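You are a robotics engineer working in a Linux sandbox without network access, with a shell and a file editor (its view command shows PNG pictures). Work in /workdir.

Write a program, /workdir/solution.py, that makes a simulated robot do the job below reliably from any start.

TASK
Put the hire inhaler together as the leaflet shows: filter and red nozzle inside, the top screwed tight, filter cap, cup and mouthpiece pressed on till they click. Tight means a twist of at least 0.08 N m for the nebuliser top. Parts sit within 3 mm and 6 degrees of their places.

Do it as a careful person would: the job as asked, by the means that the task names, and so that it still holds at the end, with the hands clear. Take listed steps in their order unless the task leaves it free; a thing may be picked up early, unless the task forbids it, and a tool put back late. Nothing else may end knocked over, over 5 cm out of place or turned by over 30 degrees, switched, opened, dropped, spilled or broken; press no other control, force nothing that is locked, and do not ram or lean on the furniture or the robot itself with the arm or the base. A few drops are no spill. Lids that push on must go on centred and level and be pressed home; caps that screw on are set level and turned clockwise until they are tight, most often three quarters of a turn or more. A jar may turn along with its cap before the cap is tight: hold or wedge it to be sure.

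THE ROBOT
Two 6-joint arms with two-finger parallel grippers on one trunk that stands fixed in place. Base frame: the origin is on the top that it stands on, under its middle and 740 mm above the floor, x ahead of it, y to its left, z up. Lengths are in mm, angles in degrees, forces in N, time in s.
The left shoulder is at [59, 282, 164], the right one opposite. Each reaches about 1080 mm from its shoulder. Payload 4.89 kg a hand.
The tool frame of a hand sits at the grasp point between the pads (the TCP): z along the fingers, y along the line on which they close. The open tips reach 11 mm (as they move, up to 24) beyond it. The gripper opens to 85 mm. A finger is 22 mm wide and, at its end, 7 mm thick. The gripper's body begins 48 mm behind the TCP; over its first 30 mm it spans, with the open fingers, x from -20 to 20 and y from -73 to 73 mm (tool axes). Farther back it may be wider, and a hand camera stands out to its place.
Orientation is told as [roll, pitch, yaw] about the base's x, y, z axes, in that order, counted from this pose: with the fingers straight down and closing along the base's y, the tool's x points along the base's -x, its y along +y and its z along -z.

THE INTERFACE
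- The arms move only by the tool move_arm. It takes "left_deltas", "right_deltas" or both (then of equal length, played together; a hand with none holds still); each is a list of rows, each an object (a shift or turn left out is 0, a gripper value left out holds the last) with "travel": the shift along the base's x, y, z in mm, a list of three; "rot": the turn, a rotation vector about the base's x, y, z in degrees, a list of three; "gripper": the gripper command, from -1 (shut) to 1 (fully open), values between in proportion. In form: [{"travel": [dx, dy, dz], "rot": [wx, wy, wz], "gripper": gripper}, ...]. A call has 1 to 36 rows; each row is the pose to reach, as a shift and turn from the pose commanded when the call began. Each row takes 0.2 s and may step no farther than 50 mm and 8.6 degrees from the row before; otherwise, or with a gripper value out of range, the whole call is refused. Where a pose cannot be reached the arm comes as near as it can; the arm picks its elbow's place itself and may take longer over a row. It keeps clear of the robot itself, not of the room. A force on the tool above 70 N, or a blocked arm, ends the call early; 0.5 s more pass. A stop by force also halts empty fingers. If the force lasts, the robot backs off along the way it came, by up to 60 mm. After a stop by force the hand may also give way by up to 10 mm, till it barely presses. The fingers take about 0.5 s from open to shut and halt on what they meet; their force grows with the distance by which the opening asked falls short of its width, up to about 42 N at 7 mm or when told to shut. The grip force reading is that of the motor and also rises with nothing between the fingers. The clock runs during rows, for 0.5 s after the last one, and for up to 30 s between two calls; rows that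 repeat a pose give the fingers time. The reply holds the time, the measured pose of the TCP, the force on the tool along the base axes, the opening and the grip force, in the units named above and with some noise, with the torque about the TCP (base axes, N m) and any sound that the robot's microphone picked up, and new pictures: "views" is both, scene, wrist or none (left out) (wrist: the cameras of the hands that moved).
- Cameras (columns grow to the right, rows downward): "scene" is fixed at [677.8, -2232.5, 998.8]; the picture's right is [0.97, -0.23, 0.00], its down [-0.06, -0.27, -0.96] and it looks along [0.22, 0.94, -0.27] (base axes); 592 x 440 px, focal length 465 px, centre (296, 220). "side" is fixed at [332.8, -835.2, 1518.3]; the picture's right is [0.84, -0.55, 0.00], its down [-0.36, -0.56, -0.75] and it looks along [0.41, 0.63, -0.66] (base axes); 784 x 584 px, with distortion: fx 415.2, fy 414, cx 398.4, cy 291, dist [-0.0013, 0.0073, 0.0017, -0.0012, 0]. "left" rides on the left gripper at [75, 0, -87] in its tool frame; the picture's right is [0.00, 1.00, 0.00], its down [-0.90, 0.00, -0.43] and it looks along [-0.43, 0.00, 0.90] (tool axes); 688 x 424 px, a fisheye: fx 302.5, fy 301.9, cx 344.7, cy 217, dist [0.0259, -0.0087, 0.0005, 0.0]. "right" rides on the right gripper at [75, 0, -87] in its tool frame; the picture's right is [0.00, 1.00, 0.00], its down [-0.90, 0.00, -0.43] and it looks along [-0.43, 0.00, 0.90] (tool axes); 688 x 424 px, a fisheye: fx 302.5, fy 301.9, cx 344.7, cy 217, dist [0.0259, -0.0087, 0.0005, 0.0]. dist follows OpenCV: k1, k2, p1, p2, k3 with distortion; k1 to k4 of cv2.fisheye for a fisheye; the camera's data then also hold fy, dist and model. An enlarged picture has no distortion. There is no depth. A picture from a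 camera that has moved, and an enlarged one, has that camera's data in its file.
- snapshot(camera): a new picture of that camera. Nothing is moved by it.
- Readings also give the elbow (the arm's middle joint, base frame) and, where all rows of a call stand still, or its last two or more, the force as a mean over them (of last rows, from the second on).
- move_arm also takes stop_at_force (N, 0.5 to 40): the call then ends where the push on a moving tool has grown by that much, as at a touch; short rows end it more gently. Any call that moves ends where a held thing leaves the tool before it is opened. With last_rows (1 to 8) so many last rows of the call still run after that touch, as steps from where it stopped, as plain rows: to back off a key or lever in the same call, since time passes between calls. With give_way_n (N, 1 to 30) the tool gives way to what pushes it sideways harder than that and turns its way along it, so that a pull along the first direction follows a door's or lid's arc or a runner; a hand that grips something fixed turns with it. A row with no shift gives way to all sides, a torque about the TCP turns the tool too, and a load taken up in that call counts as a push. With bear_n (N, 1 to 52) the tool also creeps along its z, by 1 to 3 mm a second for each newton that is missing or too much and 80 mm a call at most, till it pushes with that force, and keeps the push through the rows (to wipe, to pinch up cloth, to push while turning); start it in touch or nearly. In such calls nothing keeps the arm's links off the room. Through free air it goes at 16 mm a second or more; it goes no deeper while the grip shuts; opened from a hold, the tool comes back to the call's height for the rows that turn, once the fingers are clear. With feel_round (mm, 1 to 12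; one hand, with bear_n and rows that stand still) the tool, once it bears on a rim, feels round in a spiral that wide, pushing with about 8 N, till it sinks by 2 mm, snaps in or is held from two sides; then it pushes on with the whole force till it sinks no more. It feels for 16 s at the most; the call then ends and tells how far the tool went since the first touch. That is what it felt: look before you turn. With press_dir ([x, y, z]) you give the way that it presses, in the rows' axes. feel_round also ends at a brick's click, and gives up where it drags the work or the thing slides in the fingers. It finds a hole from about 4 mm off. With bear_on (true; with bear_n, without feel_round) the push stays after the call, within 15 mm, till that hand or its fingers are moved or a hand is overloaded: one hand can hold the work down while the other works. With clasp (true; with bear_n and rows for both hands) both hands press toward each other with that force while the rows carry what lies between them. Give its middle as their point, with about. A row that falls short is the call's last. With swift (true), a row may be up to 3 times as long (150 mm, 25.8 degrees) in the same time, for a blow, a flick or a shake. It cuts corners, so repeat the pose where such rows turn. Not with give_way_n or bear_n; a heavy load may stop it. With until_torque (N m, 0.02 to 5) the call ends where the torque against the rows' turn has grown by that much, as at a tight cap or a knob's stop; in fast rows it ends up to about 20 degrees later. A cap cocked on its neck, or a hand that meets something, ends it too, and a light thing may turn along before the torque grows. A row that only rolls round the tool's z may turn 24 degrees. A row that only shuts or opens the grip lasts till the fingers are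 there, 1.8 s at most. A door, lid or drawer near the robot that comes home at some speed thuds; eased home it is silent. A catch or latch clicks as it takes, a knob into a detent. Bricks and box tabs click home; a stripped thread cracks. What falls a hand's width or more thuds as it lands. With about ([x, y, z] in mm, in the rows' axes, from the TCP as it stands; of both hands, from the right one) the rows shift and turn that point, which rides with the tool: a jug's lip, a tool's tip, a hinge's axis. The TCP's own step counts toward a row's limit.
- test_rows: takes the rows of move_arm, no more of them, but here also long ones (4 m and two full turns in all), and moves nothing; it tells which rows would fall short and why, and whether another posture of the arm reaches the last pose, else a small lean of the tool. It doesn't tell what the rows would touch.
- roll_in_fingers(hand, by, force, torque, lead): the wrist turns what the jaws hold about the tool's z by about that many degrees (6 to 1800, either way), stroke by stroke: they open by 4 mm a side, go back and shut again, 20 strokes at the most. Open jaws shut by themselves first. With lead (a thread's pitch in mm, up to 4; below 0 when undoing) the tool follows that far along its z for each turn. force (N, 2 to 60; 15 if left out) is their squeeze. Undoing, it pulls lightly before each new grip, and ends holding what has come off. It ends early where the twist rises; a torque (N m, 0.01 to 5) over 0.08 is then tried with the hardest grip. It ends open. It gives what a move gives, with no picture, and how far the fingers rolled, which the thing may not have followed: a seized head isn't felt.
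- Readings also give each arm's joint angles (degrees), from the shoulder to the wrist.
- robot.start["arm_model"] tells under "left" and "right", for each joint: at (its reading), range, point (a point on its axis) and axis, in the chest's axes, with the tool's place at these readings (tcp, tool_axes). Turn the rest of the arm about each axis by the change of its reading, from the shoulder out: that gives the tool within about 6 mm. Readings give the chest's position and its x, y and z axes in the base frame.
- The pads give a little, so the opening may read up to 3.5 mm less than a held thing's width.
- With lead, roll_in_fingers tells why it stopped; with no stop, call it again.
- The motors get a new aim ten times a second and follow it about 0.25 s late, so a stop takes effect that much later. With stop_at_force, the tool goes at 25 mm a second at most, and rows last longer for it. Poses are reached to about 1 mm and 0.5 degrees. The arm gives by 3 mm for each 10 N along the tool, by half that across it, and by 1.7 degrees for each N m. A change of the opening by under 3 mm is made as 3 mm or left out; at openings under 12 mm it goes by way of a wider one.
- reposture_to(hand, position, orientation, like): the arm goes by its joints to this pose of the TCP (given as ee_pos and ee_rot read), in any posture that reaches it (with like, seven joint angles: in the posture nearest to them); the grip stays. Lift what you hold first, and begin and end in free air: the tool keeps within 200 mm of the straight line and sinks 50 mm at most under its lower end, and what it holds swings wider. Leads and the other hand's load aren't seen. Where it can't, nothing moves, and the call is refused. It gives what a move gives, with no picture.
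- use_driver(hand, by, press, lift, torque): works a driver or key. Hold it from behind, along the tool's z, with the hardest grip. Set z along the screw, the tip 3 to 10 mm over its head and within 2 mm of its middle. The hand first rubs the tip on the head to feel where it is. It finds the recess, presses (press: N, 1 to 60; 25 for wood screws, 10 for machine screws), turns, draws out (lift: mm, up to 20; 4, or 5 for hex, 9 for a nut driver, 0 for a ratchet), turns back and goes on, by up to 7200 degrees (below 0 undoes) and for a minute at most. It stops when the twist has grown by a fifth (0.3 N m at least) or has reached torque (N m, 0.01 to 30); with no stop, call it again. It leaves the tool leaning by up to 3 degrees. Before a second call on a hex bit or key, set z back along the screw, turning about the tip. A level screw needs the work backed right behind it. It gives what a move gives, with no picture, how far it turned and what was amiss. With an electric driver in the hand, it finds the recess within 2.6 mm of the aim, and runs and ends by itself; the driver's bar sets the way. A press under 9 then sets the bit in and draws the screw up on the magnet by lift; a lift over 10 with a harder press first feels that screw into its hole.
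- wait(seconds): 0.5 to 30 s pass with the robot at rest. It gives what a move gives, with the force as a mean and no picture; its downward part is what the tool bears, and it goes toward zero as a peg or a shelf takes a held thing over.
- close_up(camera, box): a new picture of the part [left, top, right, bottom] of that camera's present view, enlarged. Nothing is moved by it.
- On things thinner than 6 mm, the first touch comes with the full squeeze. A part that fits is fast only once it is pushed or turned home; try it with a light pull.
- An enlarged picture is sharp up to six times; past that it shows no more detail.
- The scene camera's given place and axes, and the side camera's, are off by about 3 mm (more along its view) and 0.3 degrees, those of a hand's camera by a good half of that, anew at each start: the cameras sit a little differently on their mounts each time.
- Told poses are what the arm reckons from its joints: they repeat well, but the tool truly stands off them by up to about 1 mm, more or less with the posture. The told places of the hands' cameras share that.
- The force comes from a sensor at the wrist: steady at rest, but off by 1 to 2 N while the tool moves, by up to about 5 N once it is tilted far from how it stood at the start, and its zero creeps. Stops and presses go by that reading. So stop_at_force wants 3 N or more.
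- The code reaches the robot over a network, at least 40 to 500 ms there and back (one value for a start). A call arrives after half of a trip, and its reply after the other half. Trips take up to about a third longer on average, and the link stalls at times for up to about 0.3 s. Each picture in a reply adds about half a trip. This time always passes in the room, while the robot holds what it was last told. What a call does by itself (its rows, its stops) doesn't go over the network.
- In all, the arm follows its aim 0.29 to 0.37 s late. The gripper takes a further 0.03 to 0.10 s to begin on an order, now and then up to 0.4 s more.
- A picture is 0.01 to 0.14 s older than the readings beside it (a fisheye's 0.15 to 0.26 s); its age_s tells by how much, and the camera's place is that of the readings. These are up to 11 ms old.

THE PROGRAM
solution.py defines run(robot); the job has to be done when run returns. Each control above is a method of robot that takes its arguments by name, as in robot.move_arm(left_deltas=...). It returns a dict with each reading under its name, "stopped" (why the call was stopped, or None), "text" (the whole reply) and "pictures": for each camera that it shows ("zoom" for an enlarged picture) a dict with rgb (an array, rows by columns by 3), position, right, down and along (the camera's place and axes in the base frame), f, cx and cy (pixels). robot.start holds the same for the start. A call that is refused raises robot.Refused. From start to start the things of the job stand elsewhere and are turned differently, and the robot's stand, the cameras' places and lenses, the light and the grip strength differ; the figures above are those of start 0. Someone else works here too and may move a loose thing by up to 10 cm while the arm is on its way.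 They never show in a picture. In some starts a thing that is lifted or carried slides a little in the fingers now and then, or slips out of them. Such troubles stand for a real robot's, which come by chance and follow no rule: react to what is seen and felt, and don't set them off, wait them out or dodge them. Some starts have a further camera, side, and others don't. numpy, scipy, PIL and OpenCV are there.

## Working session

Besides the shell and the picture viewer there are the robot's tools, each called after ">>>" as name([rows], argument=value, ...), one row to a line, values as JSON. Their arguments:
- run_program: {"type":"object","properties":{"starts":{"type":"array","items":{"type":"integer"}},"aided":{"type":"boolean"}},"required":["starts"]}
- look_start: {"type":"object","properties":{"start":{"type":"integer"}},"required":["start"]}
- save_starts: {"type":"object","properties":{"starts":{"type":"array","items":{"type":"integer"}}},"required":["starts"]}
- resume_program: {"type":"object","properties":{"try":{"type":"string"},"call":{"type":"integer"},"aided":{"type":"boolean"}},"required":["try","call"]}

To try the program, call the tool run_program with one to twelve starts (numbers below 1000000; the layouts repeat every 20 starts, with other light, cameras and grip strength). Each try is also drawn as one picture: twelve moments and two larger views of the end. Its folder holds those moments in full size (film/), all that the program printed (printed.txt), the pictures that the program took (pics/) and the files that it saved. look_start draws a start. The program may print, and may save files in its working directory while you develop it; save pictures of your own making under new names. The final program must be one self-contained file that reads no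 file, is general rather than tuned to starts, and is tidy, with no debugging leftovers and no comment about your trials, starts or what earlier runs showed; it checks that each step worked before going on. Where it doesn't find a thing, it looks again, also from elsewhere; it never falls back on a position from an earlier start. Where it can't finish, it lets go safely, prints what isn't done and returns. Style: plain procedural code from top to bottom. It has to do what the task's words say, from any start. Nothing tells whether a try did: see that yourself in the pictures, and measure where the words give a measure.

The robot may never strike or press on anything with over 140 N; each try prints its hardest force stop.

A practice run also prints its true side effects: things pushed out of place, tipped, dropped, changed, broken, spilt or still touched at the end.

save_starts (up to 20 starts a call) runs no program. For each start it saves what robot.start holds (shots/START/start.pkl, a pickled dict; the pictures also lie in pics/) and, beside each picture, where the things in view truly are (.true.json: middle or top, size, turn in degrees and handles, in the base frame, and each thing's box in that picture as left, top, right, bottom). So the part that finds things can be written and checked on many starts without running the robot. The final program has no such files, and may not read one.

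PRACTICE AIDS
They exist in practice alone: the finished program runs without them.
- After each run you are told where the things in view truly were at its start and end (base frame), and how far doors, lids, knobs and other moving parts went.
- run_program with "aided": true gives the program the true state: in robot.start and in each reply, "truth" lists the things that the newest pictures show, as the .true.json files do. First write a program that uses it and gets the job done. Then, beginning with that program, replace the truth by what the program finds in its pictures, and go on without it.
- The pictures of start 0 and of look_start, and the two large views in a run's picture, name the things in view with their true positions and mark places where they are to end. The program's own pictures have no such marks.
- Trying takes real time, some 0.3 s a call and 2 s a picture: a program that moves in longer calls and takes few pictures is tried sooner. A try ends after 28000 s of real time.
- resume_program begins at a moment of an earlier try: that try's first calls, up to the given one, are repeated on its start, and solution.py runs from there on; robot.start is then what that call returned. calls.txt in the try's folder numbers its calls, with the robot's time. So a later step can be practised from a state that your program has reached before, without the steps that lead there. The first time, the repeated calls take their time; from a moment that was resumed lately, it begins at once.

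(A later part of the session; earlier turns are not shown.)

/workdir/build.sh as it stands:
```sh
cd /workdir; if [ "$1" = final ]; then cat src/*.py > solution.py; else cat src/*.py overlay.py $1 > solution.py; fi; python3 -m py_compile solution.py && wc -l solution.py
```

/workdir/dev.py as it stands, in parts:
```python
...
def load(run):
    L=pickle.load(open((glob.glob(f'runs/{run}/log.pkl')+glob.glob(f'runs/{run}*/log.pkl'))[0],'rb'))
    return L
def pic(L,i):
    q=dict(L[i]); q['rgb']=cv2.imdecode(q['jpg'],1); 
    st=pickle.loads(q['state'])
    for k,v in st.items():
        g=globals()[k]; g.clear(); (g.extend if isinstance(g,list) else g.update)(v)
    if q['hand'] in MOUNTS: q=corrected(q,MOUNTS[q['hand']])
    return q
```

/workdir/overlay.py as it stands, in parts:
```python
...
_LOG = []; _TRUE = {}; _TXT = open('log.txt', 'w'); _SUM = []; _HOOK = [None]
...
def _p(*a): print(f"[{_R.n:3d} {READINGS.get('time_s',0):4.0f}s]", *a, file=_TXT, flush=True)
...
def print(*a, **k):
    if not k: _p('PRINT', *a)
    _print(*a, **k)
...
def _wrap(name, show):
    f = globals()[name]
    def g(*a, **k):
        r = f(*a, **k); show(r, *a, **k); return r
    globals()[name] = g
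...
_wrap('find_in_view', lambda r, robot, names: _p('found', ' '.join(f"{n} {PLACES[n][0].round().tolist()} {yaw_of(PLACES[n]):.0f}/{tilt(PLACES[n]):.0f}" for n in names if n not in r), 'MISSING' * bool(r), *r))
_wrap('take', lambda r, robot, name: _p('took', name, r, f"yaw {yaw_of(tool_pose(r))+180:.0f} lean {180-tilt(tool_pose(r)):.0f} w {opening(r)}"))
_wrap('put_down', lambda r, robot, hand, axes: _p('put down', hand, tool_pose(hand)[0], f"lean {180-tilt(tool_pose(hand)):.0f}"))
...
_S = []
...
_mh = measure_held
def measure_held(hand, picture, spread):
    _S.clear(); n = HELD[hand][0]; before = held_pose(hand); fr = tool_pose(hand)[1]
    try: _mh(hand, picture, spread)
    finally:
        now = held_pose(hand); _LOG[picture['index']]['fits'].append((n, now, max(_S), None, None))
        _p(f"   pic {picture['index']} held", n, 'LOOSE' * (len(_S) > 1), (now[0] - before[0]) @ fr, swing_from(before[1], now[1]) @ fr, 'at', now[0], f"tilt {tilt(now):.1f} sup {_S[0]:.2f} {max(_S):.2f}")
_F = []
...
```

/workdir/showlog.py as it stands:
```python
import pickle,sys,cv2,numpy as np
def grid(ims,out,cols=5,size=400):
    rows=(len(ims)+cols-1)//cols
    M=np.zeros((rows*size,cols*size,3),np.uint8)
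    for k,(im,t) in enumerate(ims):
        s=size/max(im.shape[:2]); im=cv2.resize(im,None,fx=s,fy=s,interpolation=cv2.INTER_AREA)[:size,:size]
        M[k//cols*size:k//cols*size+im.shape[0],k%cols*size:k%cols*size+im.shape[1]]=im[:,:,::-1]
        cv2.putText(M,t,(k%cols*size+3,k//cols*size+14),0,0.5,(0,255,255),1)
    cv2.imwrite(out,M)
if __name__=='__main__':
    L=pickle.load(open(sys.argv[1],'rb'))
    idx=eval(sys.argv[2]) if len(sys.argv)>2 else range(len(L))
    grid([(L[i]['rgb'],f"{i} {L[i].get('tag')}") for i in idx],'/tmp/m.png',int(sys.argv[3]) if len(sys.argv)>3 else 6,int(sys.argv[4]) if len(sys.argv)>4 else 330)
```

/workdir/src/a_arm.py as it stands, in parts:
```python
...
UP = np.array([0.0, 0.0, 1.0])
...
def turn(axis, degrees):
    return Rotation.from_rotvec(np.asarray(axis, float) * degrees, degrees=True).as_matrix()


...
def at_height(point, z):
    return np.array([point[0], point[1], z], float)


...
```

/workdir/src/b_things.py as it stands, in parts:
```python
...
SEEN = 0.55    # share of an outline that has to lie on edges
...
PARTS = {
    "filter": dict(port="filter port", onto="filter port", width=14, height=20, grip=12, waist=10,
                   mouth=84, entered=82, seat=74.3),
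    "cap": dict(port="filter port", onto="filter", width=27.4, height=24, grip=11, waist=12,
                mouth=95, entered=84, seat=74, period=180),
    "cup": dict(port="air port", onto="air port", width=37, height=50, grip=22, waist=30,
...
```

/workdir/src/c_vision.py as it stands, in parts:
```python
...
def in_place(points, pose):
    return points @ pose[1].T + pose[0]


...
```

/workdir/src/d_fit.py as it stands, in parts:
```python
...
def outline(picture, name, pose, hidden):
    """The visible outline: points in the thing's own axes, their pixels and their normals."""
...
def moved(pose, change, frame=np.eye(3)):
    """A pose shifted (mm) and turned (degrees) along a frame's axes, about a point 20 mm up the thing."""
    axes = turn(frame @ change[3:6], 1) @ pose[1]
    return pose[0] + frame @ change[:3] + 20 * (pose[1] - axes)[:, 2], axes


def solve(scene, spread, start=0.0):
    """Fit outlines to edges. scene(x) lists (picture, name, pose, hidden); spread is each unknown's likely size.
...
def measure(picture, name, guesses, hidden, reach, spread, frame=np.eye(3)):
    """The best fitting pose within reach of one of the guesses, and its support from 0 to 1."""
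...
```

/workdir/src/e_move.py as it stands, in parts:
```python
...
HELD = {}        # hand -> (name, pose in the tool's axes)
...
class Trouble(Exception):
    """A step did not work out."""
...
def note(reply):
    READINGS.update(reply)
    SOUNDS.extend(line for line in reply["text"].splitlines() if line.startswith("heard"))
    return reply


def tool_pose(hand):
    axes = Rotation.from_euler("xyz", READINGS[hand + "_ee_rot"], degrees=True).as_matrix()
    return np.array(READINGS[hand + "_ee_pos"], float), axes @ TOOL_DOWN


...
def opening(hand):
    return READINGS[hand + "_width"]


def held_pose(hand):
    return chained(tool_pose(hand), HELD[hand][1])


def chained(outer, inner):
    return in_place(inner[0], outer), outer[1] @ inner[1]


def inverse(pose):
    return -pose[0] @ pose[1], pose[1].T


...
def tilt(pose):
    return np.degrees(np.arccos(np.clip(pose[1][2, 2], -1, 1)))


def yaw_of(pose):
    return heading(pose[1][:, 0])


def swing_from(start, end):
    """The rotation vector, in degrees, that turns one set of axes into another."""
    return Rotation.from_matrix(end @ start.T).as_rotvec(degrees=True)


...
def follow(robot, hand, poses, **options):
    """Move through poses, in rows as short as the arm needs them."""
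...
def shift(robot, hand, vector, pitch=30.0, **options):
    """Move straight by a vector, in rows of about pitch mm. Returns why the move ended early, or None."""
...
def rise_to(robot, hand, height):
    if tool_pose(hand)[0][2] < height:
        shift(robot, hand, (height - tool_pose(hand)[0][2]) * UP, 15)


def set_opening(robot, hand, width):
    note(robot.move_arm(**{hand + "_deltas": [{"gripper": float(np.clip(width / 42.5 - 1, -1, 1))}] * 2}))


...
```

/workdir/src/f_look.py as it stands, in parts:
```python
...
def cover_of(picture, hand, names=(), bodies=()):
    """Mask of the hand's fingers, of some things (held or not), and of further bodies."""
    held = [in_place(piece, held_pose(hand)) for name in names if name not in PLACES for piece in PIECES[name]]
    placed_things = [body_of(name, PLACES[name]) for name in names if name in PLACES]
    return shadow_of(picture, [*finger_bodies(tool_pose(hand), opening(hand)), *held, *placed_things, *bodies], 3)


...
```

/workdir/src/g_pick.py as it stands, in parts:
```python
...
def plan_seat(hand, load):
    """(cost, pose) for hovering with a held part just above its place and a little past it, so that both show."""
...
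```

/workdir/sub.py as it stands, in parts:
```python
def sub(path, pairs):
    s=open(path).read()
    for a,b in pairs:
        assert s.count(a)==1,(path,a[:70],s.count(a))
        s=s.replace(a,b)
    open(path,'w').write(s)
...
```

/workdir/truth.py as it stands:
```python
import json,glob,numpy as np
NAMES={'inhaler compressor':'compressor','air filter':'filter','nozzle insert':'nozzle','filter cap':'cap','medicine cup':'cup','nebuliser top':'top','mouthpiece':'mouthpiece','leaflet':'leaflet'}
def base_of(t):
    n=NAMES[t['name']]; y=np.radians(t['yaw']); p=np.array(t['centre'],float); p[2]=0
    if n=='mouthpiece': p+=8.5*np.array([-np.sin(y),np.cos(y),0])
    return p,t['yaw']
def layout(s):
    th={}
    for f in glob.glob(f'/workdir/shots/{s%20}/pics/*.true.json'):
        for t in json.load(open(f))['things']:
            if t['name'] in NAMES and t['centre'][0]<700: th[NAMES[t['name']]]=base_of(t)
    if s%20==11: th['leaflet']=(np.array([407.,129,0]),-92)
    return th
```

```bash
cd /workdir && cat src/g_pick.py src/h_job.py
```

```text
# ---------------------------------------------------------------- picking a part up and putting it down

def upright_grasps(name, pose):
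    """Tool poses that take a standing part by its sides."""
    part = PARTS[name]
    yaws = (yaw_of(pose) + 90, yaw_of(pose) - 90) if name == "mouthpiece" else range(0, 360, 10)
    return [(pose[0] + (part["grip"] + tip_reach(part["width"])) * UP, tool_axes(yaw)) for yaw in yaws]


def leaning_grasps(name, pose):
    """Ways to take a part that has fallen over, as (tool pose, width, its axes once it is turned toward upright).

    An upright tool can only carry it to where there is more room.
    """
    part, body, grasps = PARTS[name], body_of(name, pose), []
    ways = [heading(pose[1][:, 2])]
    if tilt(pose) > 170:
        ways = yaw_of(pose) + np.arange(0, 360, 180 if name == "mouthpiece" else 30)
    for way in ways:
        across = turn(UP, way)[:, 1]
        sideways = body @ across
        middle = in_place(part["waist"] * UP, pose)
        middle += across * ((sideways.min() + sideways.max()) / 2 - middle @ across)
        width = np.ptp(sideways) if name == "mouthpiece" else part["width"]
        for share in (0, 0.33, 0.39, 0.45, 0.5, 0.55, 0.61, 0.67):
            angle = min(tilt(pose), 92) * (share > 0)
            along = tool_axes(way, -share * angle)[:, 2]
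            tip = middle + 8 * along
            for normal in (UP, turn(across, angle) @ UP):    # the fingers' corners stay off the table, before and after
                corner = tip @ normal - 11 * np.linalg.norm(np.cross(along, normal))
                tip = tip + normal * max(0, (body @ normal).min() + 2 - corner)
            grasps += [((tip - tip_reach(width) * along, axes), width, turn(across, -angle) @ pose[1])
                       for axes in (tool_axes(way, -share * angle), tool_axes(way + 180, share * angle))]
    return grasps


def plan_seat(hand, load):
    """(cost, pose) for hovering with a held part just above its place and a little past it, so that both show."""
    name, in_tool = load
    part, options = PARTS[name], []
    foot = at_height(PLACES[part["port"]][0], part["seat"])
    for yaw in range(0, 360, part.get("period", 10)):
        seat = chained((foot, PLACES["compressor"][1] @ turn(UP, yaw)), inverse(in_tool))
        hover = shifted(seat, (part["mouth"] - part["seat"] + 10) * UP - 30 * at_height(seat[1][:, 0], 0))
        options.append((effort(hand, [seat, hover], part["width"] + 14, ignore=[name, *at_port(part["port"])]), hover))
    return min(options, key=lambda option: option[0])


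def plan_put_down(hand, load, width, axes):
    """(cost, pose) for setting a held part on a free spot of the table, turned like axes but for its heading."""
    name, in_tool = load
    options = []
    for spot in SPOTS:
        for yaw in range(0, 360, 30):
            rest = spot - body_of(name, (0, axes))[:, 2].min() * UP, turn(UP, yaw) @ axes
            pose = chained(rest, inverse(in_tool))
            cost = effort(hand, [pose, drawn_back(pose, 60)], width + 14, ignore=[name], load=load)
            options.append((cost + 0.2 * np.linalg.norm(spot - tool_pose(hand)[0]), pose, rest))
    if tilt((0, axes)) > 30:    # it will have to be taken again, with a leaning tool
        options = [(cost + min(effort(hand, [grasp], width + 18, ignore=[name]) for grasp, _, _ in leaning_grasps(name, rest)[4:14:4]),
                    pose, rest) for cost, pose, rest in options if cost < 3000]
    return min(options, key=lambda option: option[0], default=(np.inf, None))[:2]


def plan_pick(name):
    """The way to take a part that leaves most room, both here and where it goes next.

    Returns the hand, its grasp and hovering poses, the width, and the axes to put a fallen part down with.
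    """
    pose, spot, options = PLACES[name], spot_under(name), []
    standing = tilt(pose) < 5
    grasps = [(g, PARTS[name]["width"], None) for g in upright_grasps(name, pose)] if standing else leaning_grasps(name, pose)
    for hand in HANDS:
        picks = []
        for grasp, width, axes in grasps:
            upright = tilt(grasp) > 179
            hover = drawn_back(grasp, 115 - grasp[0][2] + spot[2] if upright else 70)
            cost = effort(hand, [grasp, hover], min(width + 18, 85), ignore=[name]) + 300 * blocked_view(hover, spot + 5 * UP)
            cost += 100 * is_parked(hand) + 200 * (hand not in MOUNTS) + 1200 * (upright and not standing)
            picks.append((cost, hand, grasp, hover, width, axes))
        for cost, *pick in sorted(picks, key=lambda option: option[0])[:12 if standing else 7]:
            load = name, chained(inverse(pick[1]), pose)
            if cost < min([np.inf] + [option[0] for option in options]):
                options.append((cost + (plan_seat(hand, load) if standing else plan_put_down(hand, load, *pick[3:]))[0], *pick))
    return cheapest(options, f"the {name} is out of reach")


def hover_over(robot, name):
    """Bring a hand over a part and measure it, until the plan for taking it stays the same. Returns that plan."""
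    seen_by = None
    for _ in range(7):
        hand, grasp, hover, width, axes = plan_pick(name)
        here = tool_pose(hand)
        near = np.linalg.norm(hover[0] - here[0]) < 20 and np.linalg.norm(swing_from(here[1], hover[1])) < 15
        take_over(robot, hand)
        set_opening(robot, hand, width + 18)
        travel(robot, hand, hover)
        if near and seen_by == hand:
            return hand, grasp, width, axes
        seen_by = hand if confirm_part(robot, hand, name, [spot_under(name)], 14) else None
        if not seen_by:
            find(robot, hand, [name])
    raise Trouble(f"the {name} could not be measured")


def put_down(robot, hand, axes):
    """Set the held part on the table, turned like axes but for its heading, and draw back."""
    name, width = HELD[hand][0], opening(hand)
    pose, = cheapest([plan_put_down(hand, HELD[hand], width, axes)], f"there is no room to put the {name} down")
    travel(robot, hand, shifted(pose, 30 * UP))
    shift(robot, hand, -40 * UP, 1.2, stop_at_force=3.5)
    rest = chained(pose, HELD.pop(hand)[1])
    PLACES[name] = rest if tilt(rest) > 30 else (at_height(rest[0], 0), turn(UP, yaw_of(rest)))
    set_opening(robot, hand, width + 14)
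    shift(robot, hand, -60 * tool_pose(hand)[1][:, 2], 10)


def pick(robot, name):
    """Lift a part upright, after standing it up if it has fallen over. Returns the hand."""
    for _ in range(5):
        hand, grasp, width, axes = hover_over(robot, name)
        if shift(robot, hand, grasp[0] - tool_pose(hand)[0], 4, stop_at_force=6):
            raise Trouble(f"the fingers met something beside the {name}")
        set_opening(robot, hand, 0)
        if abs(opening(hand) - width) > 3:
            raise Trouble(f"the fingers did not get the {name}")
        position, facing = chained(inverse(tool_pose(hand)), PLACES.pop(name))
        centring = 0 if width > 60 else position[1]    # the pads have pushed it to their middle
        HELD[hand] = name, (position - [0, centring, 0], facing)
        SOUNDS.clear()
        shift(robot, hand, 55 * UP, 10)
        if axes is None:
            return hand
        put_down(robot, hand, axes)
    raise Trouble(f"the {name} would not stand up")


# ---------------------------------------------------------------- fitting a part

def clicked():
    return any("snap" in sound or "click" in sound for sound in SOUNDS)


def bear(robot, hand, force, **options):
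    """Push down with a force. Returns the height that the TCP gets to."""
    send(robot, hand, [((0, 0, 0), (0, 0, 0))] * 6, bear_n=force, press_dir=[0, 0, -1], **options)
    return tool_pose(hand)[0][2]


def measure_held(hand, picture):
    """Measure how the part sits between the pads; it may have slid or swung."""
    name, expected, frame = HELD[hand][0], held_pose(hand), tool_pose(hand)[1]
    spins = (0, -6, 6, -12, 12, -18, 18) if "period" in PARTS[name] else (0,)
    guesses = [moved(expected, np.array([0, 0, slide, 0, swing, spin]), frame)
               for slide, swing, spin in lattice((0, -4, 4, -8, 8, -12), (0, -8, 8), spins)]
    seen, support = measure(picture, name, guesses, cover_of(picture, hand), 7, (1.5, 1, 1.5, 0.3, 2, 3), frame)
    if support < SEEN:
        raise Trouble(f"the {name} could not be made out in the fingers")
    HELD[hand] = name, chained(inverse(tool_pose(hand)), seen)


def line_up(robot, hand):
    """Hover with the held part beside its place until both are measured and the part is level and square."""
    name = HELD[hand][0]
    part = PARTS[name]
    for _ in range(6):
        travel(robot, hand, *cheapest([plan_seat(hand, HELD[hand])], f"the {name}'s place is out of reach"))
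        mouth = at_height(PLACES[part["port"]][0], part["mouth"])
        picture = close_picture(robot, hand, (mouth + in_place(part["height"] * UP, held_pose(hand))) / 2, 50)
        measure_held(hand, picture)
        seen, support = measure_attached(picture, hand, part["onto"], 8)
        error = seen[0] - PLACES[part["onto"]][0]
        if support < SEEN or np.linalg.norm(error) > 6:
            rise_to(robot, hand, tool_pose(hand)[0][2] + 60)
            find(robot, hand, ["compressor"])
            continue
        move_compressor(shifted(PLACES["compressor"], error))
        if tilt(held_pose(hand)) < 2 and abs(twist_of(name, held_pose(hand))) < 2:
            return
    raise Trouble(f"the {name} could not be lined up")


def set_in(robot, hand):
    """Carry the held part to its place, start it in and let go."""
    name = HELD[hand][0]
    part = PARTS[name]
    for _ in range(3):
        line_up(robot, hand)
        for above in (7, 3):
            shift(robot, hand, at_height(PLACES[part["port"]][0], part["mouth"] + above) - held_pose(hand)[0])
        if shift(robot, hand, (part["seat"] - 5 - held_pose(hand)[0][2]) * UP, 1.5, stop_at_force=4):
            bear(robot, hand, 6 if name in ("nozzle", "top") else 18)
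            if held_pose(hand)[0][2] > part["entered"]:
                bear(robot, hand, 12, feel_round=4)
            if held_pose(hand)[0][2] < part["entered"]:
                attach(name, max(held_pose(hand)[0][2], part["seat"]), yaw_of(held_pose(hand)))
                del HELD[hand]
                set_opening(robot, hand, part["width"] + 14)
                return
        shift(robot, hand, (part["mouth"] + 10 - held_pose(hand)[0][2]) * UP, 8)
    raise Trouble(f"the {name} would not go in")


def press_home(robot, hand, name):
    """Press a part down with the fingertips, on its rim if it is the cup, and feel how high it then stands."""
    part, (foot, axes) = PARTS[name], PLACES[name]
    width = 22 if name == "cup" else 0
    home = part["seat"] + part["height"] + tip_reach(width)
    above = at_height(foot, home + foot[2] - part["seat"] + 10)
    rise_to(robot, hand, above[2])
    poses = [(above, tool_axes(yaw_of(tool_pose(hand)) + yaw)) for yaw in range(0, 360, 10)]
    options = [(effort(hand, [pose], width, ignore=at_port(part["port"])), pose) for pose in poses]
    travel(robot, hand, *cheapest(options, f"the {name} cannot be pressed"))
    set_opening(robot, hand, width)
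    if not shift(robot, hand, (home - 5 - above[2]) * UP, 1.5, stop_at_force=4):
        detach(name)
        raise Trouble(f"the {name} is not under the fingertips")
    must_click = name in ("cap", "cup", "mouthpiece")
    for force in (10, 25, 38, 52)[must_click:]:
        height = bear(robot, hand, force)
        if height < home + 1.3 and (clicked() or not must_click):
            break
    shift(robot, hand, 25 * UP)
    if not home - 3 < height < home + 1.3:
        raise Trouble(f"the {name} has not gone home")
    PLACES[name] = at_height(foot, part["seat"]), axes


def turn_square(robot, hand, name):
    """Grip a seated part and turn it the way it should point."""
    part = PARTS[name]
    options = [(effort(hand, [grasp], part["width"] + 14, ignore=at_port(part["port"])), grasp)
               for grasp in upright_grasps(name, PLACES[name])]
    grasp, = cheapest(options, f"the {name} cannot be turned")
    set_opening(robot, hand, part["width"] + 14)
    travel(robot, hand, drawn_back(grasp, 40))
    if shift(robot, hand, grasp[0] - tool_pose(hand)[0], 4, stop_at_force=6):
        raise Trouble(f"the fingers met something beside the {name}")
    set_opening(robot, hand, 0)
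    follow(robot, hand, [(tool_pose(hand)[0], turn(UP, -twist_of(name, PLACES[name])) @ tool_pose(hand)[1])])
    set_opening(robot, hand, part["width"] + 14)
    PLACES[name] = PLACES[name][0], PLACES["compressor"][1]


# ---------------------------------------------------------------- screwing the top on

SCREW_HEIGHT = 144.5    # of the TCP, with the pads on the top's band and clear of a hand that holds the cup
TIGHT, FAST = 0.08, 0.23    # N m: the twist that is asked for, and one that only the thread's end resists


def plan_strokes(hand, **scene):
    """(cost, first pose, degrees) of the best clockwise stroke for a hand that stands on the top."""
    poses = [(at_height(PLACES["top"][0], SCREW_HEIGHT), tool_axes(yaw)) for yaw in range(0, 360, 10)]
    risks = [risk(hand, [pose], 56, ignore=at_port("air port"), **scene) for pose in poses]
    rolls = [joints_for(hand, *pose)[5] if r < np.inf else 0 for pose, r in zip(poses, risks)]
    return min(((max(risks[k - j] for j in range(steps + 1)) - 12 * steps, poses[k], 10 * steps)
                for k in range(36) for steps in range(3, 13) if abs(rolls[k] - rolls[k - steps]) < 10 * steps + 15),
               key=lambda option: option[0])


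def screw(robot, hand, degrees):
    """Turn the top clockwise, stroke by stroke, until it stands fast. Returns the twist that it ended at."""
    grip, stroke = cheapest([plan_strokes(hand)], "the top cannot be turned")
    for _ in range(-(-degrees // stroke)):
        travel(robot, hand, grip)
        rest = READINGS[hand + "_moment"][2]
        set_opening(robot, hand, 39)
        if abs(opening(hand) - PARTS["top"]["width"]) > 3:
            raise Trouble("the fingers did not get the top")
        rows = [(-(1.2 + angle / 120) * UP, -angle * UP) for angle in np.linspace(0, stroke, stroke // 4)]
        stopped = send(robot, hand, rows, until_torque=0.2)
        for _ in range(16 if stopped else 0):
            if READINGS[hand + "_moment"][2] - rest > FAST:
                break
            send(robot, hand, [((0, 0, 0), -0.75 * UP)] * 2)
        twist = READINGS[hand + "_moment"][2] - rest
        set_opening(robot, hand, 56)
        if twist > FAST:
            break
    rise_to(robot, hand, SCREW_HEIGHT + 50)
    return twist


def plan_hold():
    """The hand, with its grip, that can hold the cup from the side while the other one turns."""
    options = []
    for hand in HANDS:
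        for yaw in range(0, 360, 10):
            hold = drawn_back((at_height(PLACES["cup"][0], 96), tool_axes(yaw, 70)), 10)
            cost = risk(hand, [hold, drawn_back(hold, 65)], 60, ignore=at_port("air port"), other_joints=PARKED[other(hand)])
            options.append((cost, hand, hold))
    options = [(cost + plan_strokes(other(hand), other_joints=joints_for(hand, *hold))[0], hand, hold)
               for cost, hand, hold in sorted(options, key=lambda option: option[0])[:16] if cost < np.inf]
    return cheapest(options, "the cup cannot be held from any side")


def tighten(robot):
    """Hold the cup with one hand and turn the top tight with the other. Returns the hand that held."""
    holder, hold = plan_hold()
    turner = other(holder)
    park(robot, turner)
    set_opening(robot, holder, 60)
    travel(robot, holder, drawn_back(hold, 65))
    if shift(robot, holder, hold[0] - tool_pose(holder)[0], 4.5, stop_at_force=7):
        raise Trouble("the hand met something beside the cup")
    set_opening(robot, holder, 27)
    if abs(opening(holder) - PARTS["cup"]["width"]) > 3:
        raise Trouble("the fingers did not get the cup")
    set_opening(robot, turner, 56)
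    grip, _ = cheapest([plan_strokes(turner)], "the top cannot be turned")
    travel(robot, turner, drawn_back(grip, 50))
    if shift(robot, turner, grip[0] - tool_pose(turner)[0], 4, stop_at_force=7):
        raise Trouble("the hand met something beside the top")
    if screw(robot, turner, 720) < 1.5 * TIGHT:
        raise Trouble("the top does not get tight")
    park(robot, turner)
    set_opening(robot, holder, 60)
    shift(robot, holder, -65 * hold[1][:, 2], 20)
    return holder


# ---------------------------------------------------------------- the job

def fit_part(robot, name):
    """One try at a part; it may already sit on the compressor from an earlier try."""
    if name in ATTACHED:
        hand, = cheapest([(overlooks(h)[0][0] + 200 * (h not in MOUNTS), h) for h in HANDS], "the compressor is out of reach")
        park(robot, other(hand))
        inspect(robot, hand)
    else:
        hand = pick(robot, name)
        set_in(robot, hand)
        if name == "top":
            screw(robot, hand, 480)
            PLACES[name] = at_height(PLACES[name][0], PARTS[name]["seat"]), PLACES[name][1]
            inspect(robot, hand)
    if name == "top":
        inspect(robot, tighten(robot))
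        return
    for _ in range(3):
        press_home(robot, hand, name)
        inspect(robot, hand)
        if abs(twist_of(name, PLACES[name])) < 3:
            return
        turn_square(robot, hand, name)
    raise Trouble(f"the {name} does not point the right way")


def stand_back(robot):
    """Put down what a hand still holds, let go of everything and park both arms, the higher hand first."""
    for hand in sorted(PARKED, key=lambda h: -tool_pose(h)[0][2]):
        note(robot.wait(seconds=0.5))
        if hand in HELD and opening(hand) > 6:
            shift(robot, hand, 40 * UP, 10)
            put_down(robot, hand, np.eye(3) if tilt(held_pose(hand)) < 30 else held_pose(hand)[1])
        elif not is_parked(hand):
            HELD.pop(hand, None)
            set_opening(robot, hand, opening(hand) + 14 * (READINGS[hand + "_finger_force"] > 5 and opening(hand) > 6))
            if tool_pose(hand)[0][2] < 260:
                shift(robot, hand, -60 * tool_pose(hand)[1][:, 2], 15)
        park(robot, hand)
        set_opening(robot, hand, 85)


def take_stock(robot, name):
    """After trouble with a part: find the compressor, and whether the part is on it or where else it is."""
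    for _ in range(2):
        if not find_in_view(robot, ["compressor"]):
            break
        if name in ATTACHED:
            detach(name)
        else:
            attach(name, PARTS[name]["entered"], yaw_of(PLACES["compressor"]))
    else:
        find(robot, HANDS[0], ["compressor"])
    if name not in ATTACHED:
        try:
            find(robot, HANDS[0], [name])
        except Trouble:    # it may have dropped into its place, which the fingertips will tell
            attach(name, PARTS[name]["entered"], yaw_of(PLACES["compressor"]))


def survey(robot):
    """Raise both arms and find everything."""
    PLACES["compressor"] = -1000 * UP, np.eye(3)
    PLACES.update({port: (in_place(offset, PLACES["compressor"]), np.eye(3)) for port, offset in PORTS.items()})
    ATTACHED.extend(PORTS)
    for hand in HANDS:
        rise_from_start(robot, hand)
    find(robot, HANDS[0], ["compressor", "leaflet", "top", "cup", "nozzle", "mouthpiece", "cap", "filter"])
    SPOTS.extend(at_height(PLACES[name][0], 0) for name in PARTS)


def run(robot):
    note(robot.start)
    to_do, troubles = list(PARTS), 0
    try:
        survey(robot)
    except (Trouble, robot.Refused) as why:
        print(f"Cannot begin: {why}.")
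        troubles = MOST_TRIES
    while to_do and troubles < MOST_TRIES:
        try:
            if troubles:
                stand_back(robot)
                take_stock(robot, to_do[0])
            fit_part(robot, to_do[0])
            to_do, troubles = to_do[1:], 0
        except (Trouble, robot.Refused) as why:
            print(f"Trouble with the {to_do[0]}: {why}.")
            troubles += 1
    for _ in range(3):
        try:
            stand_back(robot)
            break
        except (Trouble, robot.Refused) as why:
            print(f"Trouble standing back: {why}.")
    print(f"Not done: {', '.join(to_do)}." if to_do else "The inhaler is put together.")
```

```bash
cd /workdir && cat dev.py sub.py v.py v2.py t_held3.py t_smoke.py; ls runs | tail -15; nproc
```

```text
import pickle,glob,re,time,sys,os
os.chdir('/workdir')
exec(''.join(open(f).read() for f in sorted(glob.glob('src/*.py'))))
from truth import layout
from showlog import grid
np.set_printoptions(precision=2,suppress=True,linewidth=200)
def drawn(p,items,hidden=None):
    im=p['rgb'].copy()
    if hidden is None: hidden=np.zeros(im.shape[:2],bool)
    im[hidden]=im[hidden]*0.8+np.array([40,0,0])
    for n,pose in items:
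        for u in outline(p,n,pose,hidden)[1]: cv2.circle(im,tuple(((u-.5)*8).astype(int)),12,(255,255,0),-1,cv2.LINE_AA,3)
    return im
def load(run):
    L=pickle.load(open((glob.glob(f'runs/{run}/log.pkl')+glob.glob(f'runs/{run}*/log.pkl'))[0],'rb'))
    return L
def pic(L,i):
    q=dict(L[i]); q['rgb']=cv2.imdecode(q['jpg'],1); 
    st=pickle.loads(q['state'])
    for k,v in st.items():
        g=globals()[k]; g.clear(); (g.extend if isinstance(g,list) else g.update)(v)
    if q['hand'] in MOUNTS: q=corrected(q,MOUNTS[q['hand']])
    return q
def sub(path, pairs):
    s=open(path).read()
    for a,b in pairs:
        assert s.count(a)==1,(path,a[:70],s.count(a))
        s=s.replace(a,b)
    open(path,'w').write(s)
def swap(path,start,end,new):
    s=open(path).read(); i=s.index(start); j=s.index(end,i+1) if end else len(s)
    open(path,'w').write(s[:i]+new+s[j:])
from dev import *
L=load(sys.argv[1]); idx=eval(sys.argv[2]); cols=int(sys.argv[3]) if len(sys.argv)>3 else 3; size=int(sys.argv[4]) if len(sys.argv)>4 else 520
ims=[]
for i in idx:
    p=pic(L,i)
    ims.append((drawn(p,[(f[0],f[1]) for f in p['fits']]) if len(sys.argv)<6 else p['rgb'],f"{i} c{p['call']} "+' '.join(f"{f[0]} {f[2]:.2f}" for f in p['fits'])))
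grid(ims,'/tmp/m.png',cols,size)
from dev import *
items=eval(sys.argv[1]); cols=int(sys.argv[2]); size=int(sys.argv[3]); ims=[]
for run,idx in items:
    L=load(run)
    for i in idx:
        p=pic(L,i)
        ims.append((drawn(p,[(f[0],f[1]) for f in p['fits'][-3:]]) if len(sys.argv)<5 else p['rgb'],f"{run[-2:]}:{i} c{p['call']} "+' '.join(f"{f[0][:8]} {f[2]:.2f}" for f in p['fits'][-3:])))
grid(ims,'/tmp/m.png',cols,size)
from dev import *
import collections
R=collections.defaultdict(list)
for run in sorted(glob.glob('runs/019_*')):
    L=load(run[5:])
    for i,q in enumerate(L):
        f=[f for f in q['fits'] if f[3] is None]
        if not f: continue
        p=pic(L,i); hand=q['hand']; name,ref=f[0][:2]
        if ref[0][2]<20: continue
        fr=tool_pose(hand)[1]; t=time.time()
        measure_held(hand,p); now=held_pose(hand)
        R[name].append((*((now[0]-ref[0])@fr),*(swing_from(ref[1],now[1])@fr)[1:],time.time()-t))
for n,r in R.items():
    r=np.array(r); print(n,len(r),'mean',r.mean(0),'sd',r.std(0),'max',np.abs(r).max(0))
import dev
from dev import *
L=load('017_start12'); p=pic(L,12)
SPOTS.extend(at_height(PLACES[n][0],0) for n in PARTS if n in PLACES)
_c=cheapest; costs=[]
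def ch(o,f): costs.append(min(x[0] for x in o)); return _c(o,f)
dev.cheapest=ch
for n in PARTS:
    t=time.time(); r=plan_pick(n); print(n,r[0],r[1][0],round(costs[-1]),round(time.time()-t,2))
    keep=PLACES[n]
    for pose in resting(n,spot_under(n),RESTS[n])[3::14]:
        PLACES[n]=pose; t=time.time(); r=plan_pick(n)
        print('   tilt',round(tilt(pose)),r[0],r[1][0]-spot_under(n),'lean',round(180-tilt(r[1])),'cam z',round(r[1][1][2,0],2),'w',round(r[3]),'cost',round(costs[-1]),round(time.time()-t,2))
    PLACES[n]=keep
017_start8
017_start9
018_start6
019_start0
019_start10
019_start12
019_start13
019_start14
019_start15
019_start16
019_start17
019_start18
019_start19
019_start3
019_start7
2
```

```bash
cd /workdir && python3 - <<'EOF'
from sub import *
sub('overlay.py',[
("""_wrap('take', lambda r, robot, name: _p('took', name, r, f"yaw {yaw_of(tool_pose(r))+180:.0f} lean {180-tilt(tool_pose(r)):.0f} w {opening(r)}"))""",
"""_wrap('hover_over', lambda r, robot, name: _p('taking', name, r[0], f"yaw {yaw_of(r[1])+180:.0f} lean {180-tilt(r[1]):.0f} w {r[2]:.1f}", r[1][0]))"""),
("""def measure_held(hand, picture, spread):
    _S.clear(); n = HELD[hand][0]; before = held_pose(hand); fr = tool_pose(hand)[1]
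    try: _mh(hand, picture, spread)
    finally:
        now = held_pose(hand); _LOG[picture['index']]['fits'].append((n, now, max(_S), None, None))
        _p(f"   pic {picture['index']} held", n, 'LOOSE' * (len(_S) > 1), (now[0] - before[0]) @ fr, swing_from(before[1], now[1]) @ fr, 'at', now[0], f"tilt {tilt(now):.1f} sup {_S[0]:.2f} {max(_S):.2f}")""",
"""def measure_held(hand, picture):
    _S.clear(); n = HELD[hand][0]; before = held_pose(hand); fr = tool_pose(hand)[1]
    try: _mh(hand, picture)
    finally:
        now = held_pose(hand); _LOG[picture['index']]['fits'][-1] = (n, now, max(_S), None, None)
        _p(f"   pic {picture['index']} held", n, (now[0] - before[0]) @ fr, swing_from(before[1], now[1]) @ fr, 'at', now[0], f"tilt {tilt(now):.1f} sup {_S[0]:.2f} {max(_S):.2f}")"""),
])
EOF
cat > t_held4.py <<'EOF'
import dev
from dev import *
import collections
# per held picture: all fits, with their offsets against the logged result and against the expected pose
for run in sorted(glob.glob('runs/019_*')):
    L=load(run[5:])
    for i,q in enumerate(L):
        f=[f for f in q['fits'] if f[3] is None]
        if not f: continue
        p=pic(L,i); hand=q['hand']; name,ref=f[0][:2]
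        if ref[0][2]<20 or name not in sys.argv[1:]: continue
        fr=tool_pose(hand)[1]; exp=held_pose(hand); hid=cover_of(p,hand)
        out=[]
        for spread in ((0.5,0.5,0.5,0.3,1,3),(1.5,1,1.5,0.3,2,3)):
            c,s=solve(lambda x:[(p,name,moved(exp,x,fr),hid)],spread); out.append((c,s,len(outline(p,name,moved(exp,c,fr),hid)[0])))
        measure_held(hand,p); now=held_pose(hand)
        print(run[-2:],i,name,'log',((ref[0]-exp[0])@fr).round(1),'|',*[f"{c[:3].round(1)} {c[4]:.1f} {s:.2f}/{n} |" for c,s,n in out],((now[0]-exp[0])@fr).round(1))
EOF
python3 t_held4.py filter nozzle
```

```text
t0 14 filter log [0.1 0.1 0.2] | [0.1 0.1 0.1] 0.1 0.85/95 | [0.1 0.1 0.2] 0.1 0.82/95 | [ 1.4  0.1 -1.7]
t0 26 nozzle log [ 0.2 -0.2 -0.1] | [ 0.1 -0.2 -0.1] 0.2 0.98/100 | [ 0.4 -0.2 -0.5] 0.0 0.96/99 | [ 0.4 -0.2 -0.5]
10 15 filter log [ 0.3 -0.2 -0.9] | [-0.1 -0.2 -0.5] 0.1 0.86/87 | [ 0.7 -0.2 -1.6] -0.3 0.87/86 | [ 0.6 -0.2 -1.5]
10 28 nozzle log [0.1 0.2 0.2] | [0.2 0.2 0.1] -0.1 0.97/107 | [0.2 0.2 0.1] -0.2 0.96/107 | [-0.6  0.2  2. ]
12 14 filter log [ 0.3 -0.3 -0.1] | [ 0.2 -0.3 -0. ] 0.1 0.87/99 | [ 0.5 -0.3 -0.4] 0.1 0.86/98 | [-0.8 -0.4  1.6]
12 27 nozzle log [-0.1 -0.1 -0.4] | [-0.2 -0.2 -0.2] 0.2 0.95/112 | [ 0.  -0.2 -0.5] 0.0 0.95/112 | [ 0.  -0.1 -0.5]
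13 14 filter log [ 0.  -0.1 -0.6] | [-0.2 -0.1 -0.4] 0.1 0.83/97 | [ 0.1 -0.1 -0.8] 0.1 0.82/97 | [ 0.9 -0.1 -2.1]
13 26 nozzle log [ 0.8 -0.6 -0.7] | [ 0.3 -0.6  0. ] 0.4 0.95/109 | [ 0.5 -0.6 -0.2] 0.4 0.95/107 | [ 0.6 -0.6 -0.2]
15 14 filter log [ 0.2  0.1 -0.6] | [-0.   0.1 -0.3] 0.2 0.86/93 | [ 0.4  0.2 -0.9] 0.1 0.86/91 | [ 0.4  0.2 -0.8]
15 26 nozzle log [ 0.1 -0.  -0.2] | [ 0.  -0.  -0.1] 0.1 0.98/101 | [ 0.2 -0.  -0.4] -0.1 0.98/100 | [ 0.2 -0.  -0.4]
16 14 filter log [ 1.  -0.2 -0.9] | [ 0.4 -0.2  0.1] 0.1 0.75/92 | [ 0.6 -0.2 -0.1] 0.0 0.75/92 | [ 0.6 -0.2 -0.1]
16 28 nozzle log [0.4 0.1 0.3] | [0.5 0.1 0.1] -0.0 0.99/103 | [ 0.7  0.1 -0.2] -0.2 0.99/103 | [ 0.6  0.1 -0.2]
17 14 filter log [ 0.3  0.2 -0.1] | [ 0.2  0.2 -0. ] -0.0 0.88/85 | [ 0.5  0.2 -0.4] -0.3 0.87/85 | [-0.6  0.2  1.3]
17 26 nozzle log [ 0.2 -0.  -0.4] | [ 0.1 -0.  -0.3] 0.0 0.97/111 | [ 0.6 -0.  -1. ] -0.4 0.98/110 | [ 0.9 -0.1 -2.1]
18 14 filter log [0.5 0.2 0.5] | [0.6 0.2 0.4] 0.0 0.91/92 | [0.6 0.2 0.3] -0.0 0.89/91 | [0.6 0.2 0.3]
18 27 nozzle log [0.7 0.1 0.4] | [0.7 0.1 0.2] 0.1 0.93/119 | [ 1.1  0.2 -0.3] -0.3 0.94/117 | [ 1.1  0.2 -0.6]
19 14 filter log [ 0.7 -0.3 -1.2] | [ 0.1 -0.3 -0.1] 0.0 0.80/83 | [ 0.4 -0.3 -0.6] -0.1 0.80/83 | [ 1.5 -0.2 -2.5]
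t3 14 filter log [ 0.4 -0.2 -0. ] | [ 0.3 -0.2  0. ] 0.2 0.89/101 | [ 0.5 -0.2 -0.3] 0.2 0.88/101 | [ 1.5 -0.3 -1.9]
t3 26 nozzle log [ 0.1 -0.2  0. ] | [ 0.1 -0.2  0. ] -0.1 0.98/102 | [ 0.3 -0.2 -0.3] -0.3 0.98/101 | [ 0.2 -0.2 -0.3]
t7 14 filter log [-0.   0.1  0.1] | [0.  0.2 0.1] 0.0 0.80/87 | [-0.   0.2  0.2] 0.1 0.81/87 | [-0.   0.2  0.2]
t7 26 nozzle log [-0.1 -0.1 -0.2] | [-0.1 -0.1 -0.1] 0.0 0.95/109 | [-0.1 -0.1 -0.2] -0.0 0.96/109 | [-0.1 -0.1 -0.2]
```

```bash
cd /workdir && grep -n "solve(" src/*.py | cut -c1-170 && python3 - <<'EOF'
from sub import *
sub('src/h_job.py',[
("""    seen, support = measure(picture, name, guesses, cover_of(picture, hand), 7, (1.5, 1, 1.5, 0.3, 2, 3), frame)
    if support < SEEN:
        raise Trouble(f"the {name} could not be made out in the fingers")
    HELD[hand] = name, chained(inverse(tool_pose(hand)), seen)
""",
"""    hidden = cover_of(picture, hand)
    rough, _ = measure(picture, name, guesses, hidden, 7, (1.5, 1, 1.5, 0.3, 2, 3), frame)
    start = np.array([in_place(20 * UP, rough) - in_place(20 * UP, expected), swing_from(expected[1], rough[1])]) @ frame
    change, support = solve(lambda x: [(picture, name, moved(expected, x, frame), hidden)],
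                            (0.7, 1, 3, 0.3, 3, 10), start.ravel())
    if support < SEEN:
        raise Trouble(f"the {name} could not be made out in the fingers")
    HELD[hand] = name, chained(inverse(tool_pose(hand)), moved(expected, change, frame))
""")])
EOF
cat > t_held5.py <<'EOF'
import dev
from dev import *
import collections
R=collections.defaultdict(list)
for run in sorted(glob.glob('runs/019_*')):
    L=load(run[5:])
    for i,q in enumerate(L):
        f=[f for f in q['fits'] if f[3] is None]
        if not f: continue
        p=pic(L,i); hand=q['hand']; name,ref=f[0][:2]
        if ref[0][2]<20: continue
        fr=tool_pose(hand)[1]; t=time.time(); exp=held_pose(hand)
        measure_held(hand,p); now=held_pose(hand)
        d=(now[0]-exp[0])@fr; dl=(ref[0]-exp[0])@fr
        if np.abs(dl).max()>1.5: print(run[-2:],i,name,'log',dl.round(1),(swing_from(exp[1],ref[1])@fr).round(1),'now',d.round(1),(swing_from(exp[1],now[1])@fr).round(1))
        else: R[name].append((*d,*(swing_from(exp[1],now[1])@fr)[1:],time.time()-t))
for n,r in R.items():
    r=np.array(r); print(n,len(r),'mean',r.mean(0),'sd',r.std(0),'max',np.abs(r).max(0))
EOF
python3 t_held5.py
```

```text
src/d_fit.py:67:def solve(scene, spread, start=0.0):
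src/d_fit.py:92:            step = np.linalg.solve(weighted @ slopes + np.eye(len(x)), weighted @ error + x)
src/d_fit.py:122:        change, support = solve(lambda x: [(picture, name, moved(pose, x, frame), hidden)], spread)
src/f_look.py:146:    change, support = solve(lambda x: [(corrected(picture, rough + x), shape, end(rough + x, k), hidden)
src/f_look.py:219:                change, _ = solve(lambda x: [(p, name, moved(pose, x), hidden) for p, hidden in views], (8, 8, 0, 0, 0, 3))
10 32 top log [-0.2 -0.  -3.5] [-0.2  0.   0. ] now [-0.2 -0.  -3.6] [-0.2  0.  -1.1]
16 19 cap log [ -0.7   0.3 -11.6] [ 0.1 -4.7 -9.8] now [ -0.9   0.3 -11.1] [ -0.1  -3.4 -10.1]
filter 11 mean [ 0.32 -0.05 -0.27  0.06  0.03  0.16] sd [0.18 0.2  0.56 0.14 0.54 0.01] max [0.57 0.36 1.46 0.27 1.05 0.18]
cap 11 mean [ 0.11  0.02 -0.24  0.09  0.41  1.32] sd [0.29 0.38 0.26 0.16 1.14 0.09] max [0.8  0.63 0.65 0.37 4.01 1.47]
cup 10 mean [-0.    0.04 -0.07 -0.02 -0.26  0.3 ] sd [0.18 0.2  0.17 0.04 0.58 0.02] max [0.39 0.33 0.35 0.07 1.45 0.32]
nozzle 10 mean [ 0.29 -0.09 -0.22 -0.01 -0.49  0.17] sd [0.24 0.23 0.36 0.22 1.83 0.01] max [0.76 0.61 0.94 0.47 4.78 0.19]
top 9 mean [ 0.04 -0.02 -0.1  -0.15 -0.07  0.31] sd [0.24 0.16 0.28 0.13 1.56 0.01] max [0.44 0.28 0.51 0.37 3.26 0.34]
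mouthpiece 11 mean [-0.08 -0.03 -0.13 -0.59 -0.94  1.12] sd [0.38 0.32 0.28 0.25 3.18 0.08] max [ 0.69  0.49  0.59  1.05 11.    1.28]
```

```bash
cd /workdir && cat > drop.py <<'EOF'


# ---- harness: let go of parts on purpose to practise the recovery
_pick = pick; _DROPPED = set(); _RNG = []
def pick(robot, name):
    hand = _pick(robot, name)
    if not _RNG: _RNG.append(np.random.default_rng(int(robot.start['pictures']['left']['rgb'].sum()) + SEED))
    g = _RNG[0]
    if name in _DROPPED or name not in DROP: return hand
    _DROPPED.add(name)
    p, a = tool_pose(hand); ang = g.uniform(0, 2 * np.pi); lean = g.uniform(*LEAN)
    if g.uniform() < FAR:
        goal = plan_seat(hand, HELD[hand])[1]; rise_to(robot, hand, goal[0][2] + 10); p, a = tool_pose(hand)
        follow(robot, hand, [(at_height(p + g.uniform(0.2, 1) * (goal[0] - p), p[2]), a)])
    else:
        follow(robot, hand, [(p + g.uniform(-10, 30) * UP, turn([np.cos(ang), np.sin(ang), 0], lean) @ a)])
    _p('  INJECT', name, tool_pose(hand)[0], f'lean {180-tilt(tool_pose(hand)):.0f}')
    set_opening(robot, hand, opening(hand) + 14); note(robot.wait(seconds=0.5)); set_opening(robot, hand, 0)
    shift(robot, hand, 5 * UP)
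    return hand
SEED = 0; DROP = list(PARTS); LEAN = (10, 40); FAR = 0.0
EOF
sh build.sh drop.py
```

```text
1497 solution.py
```

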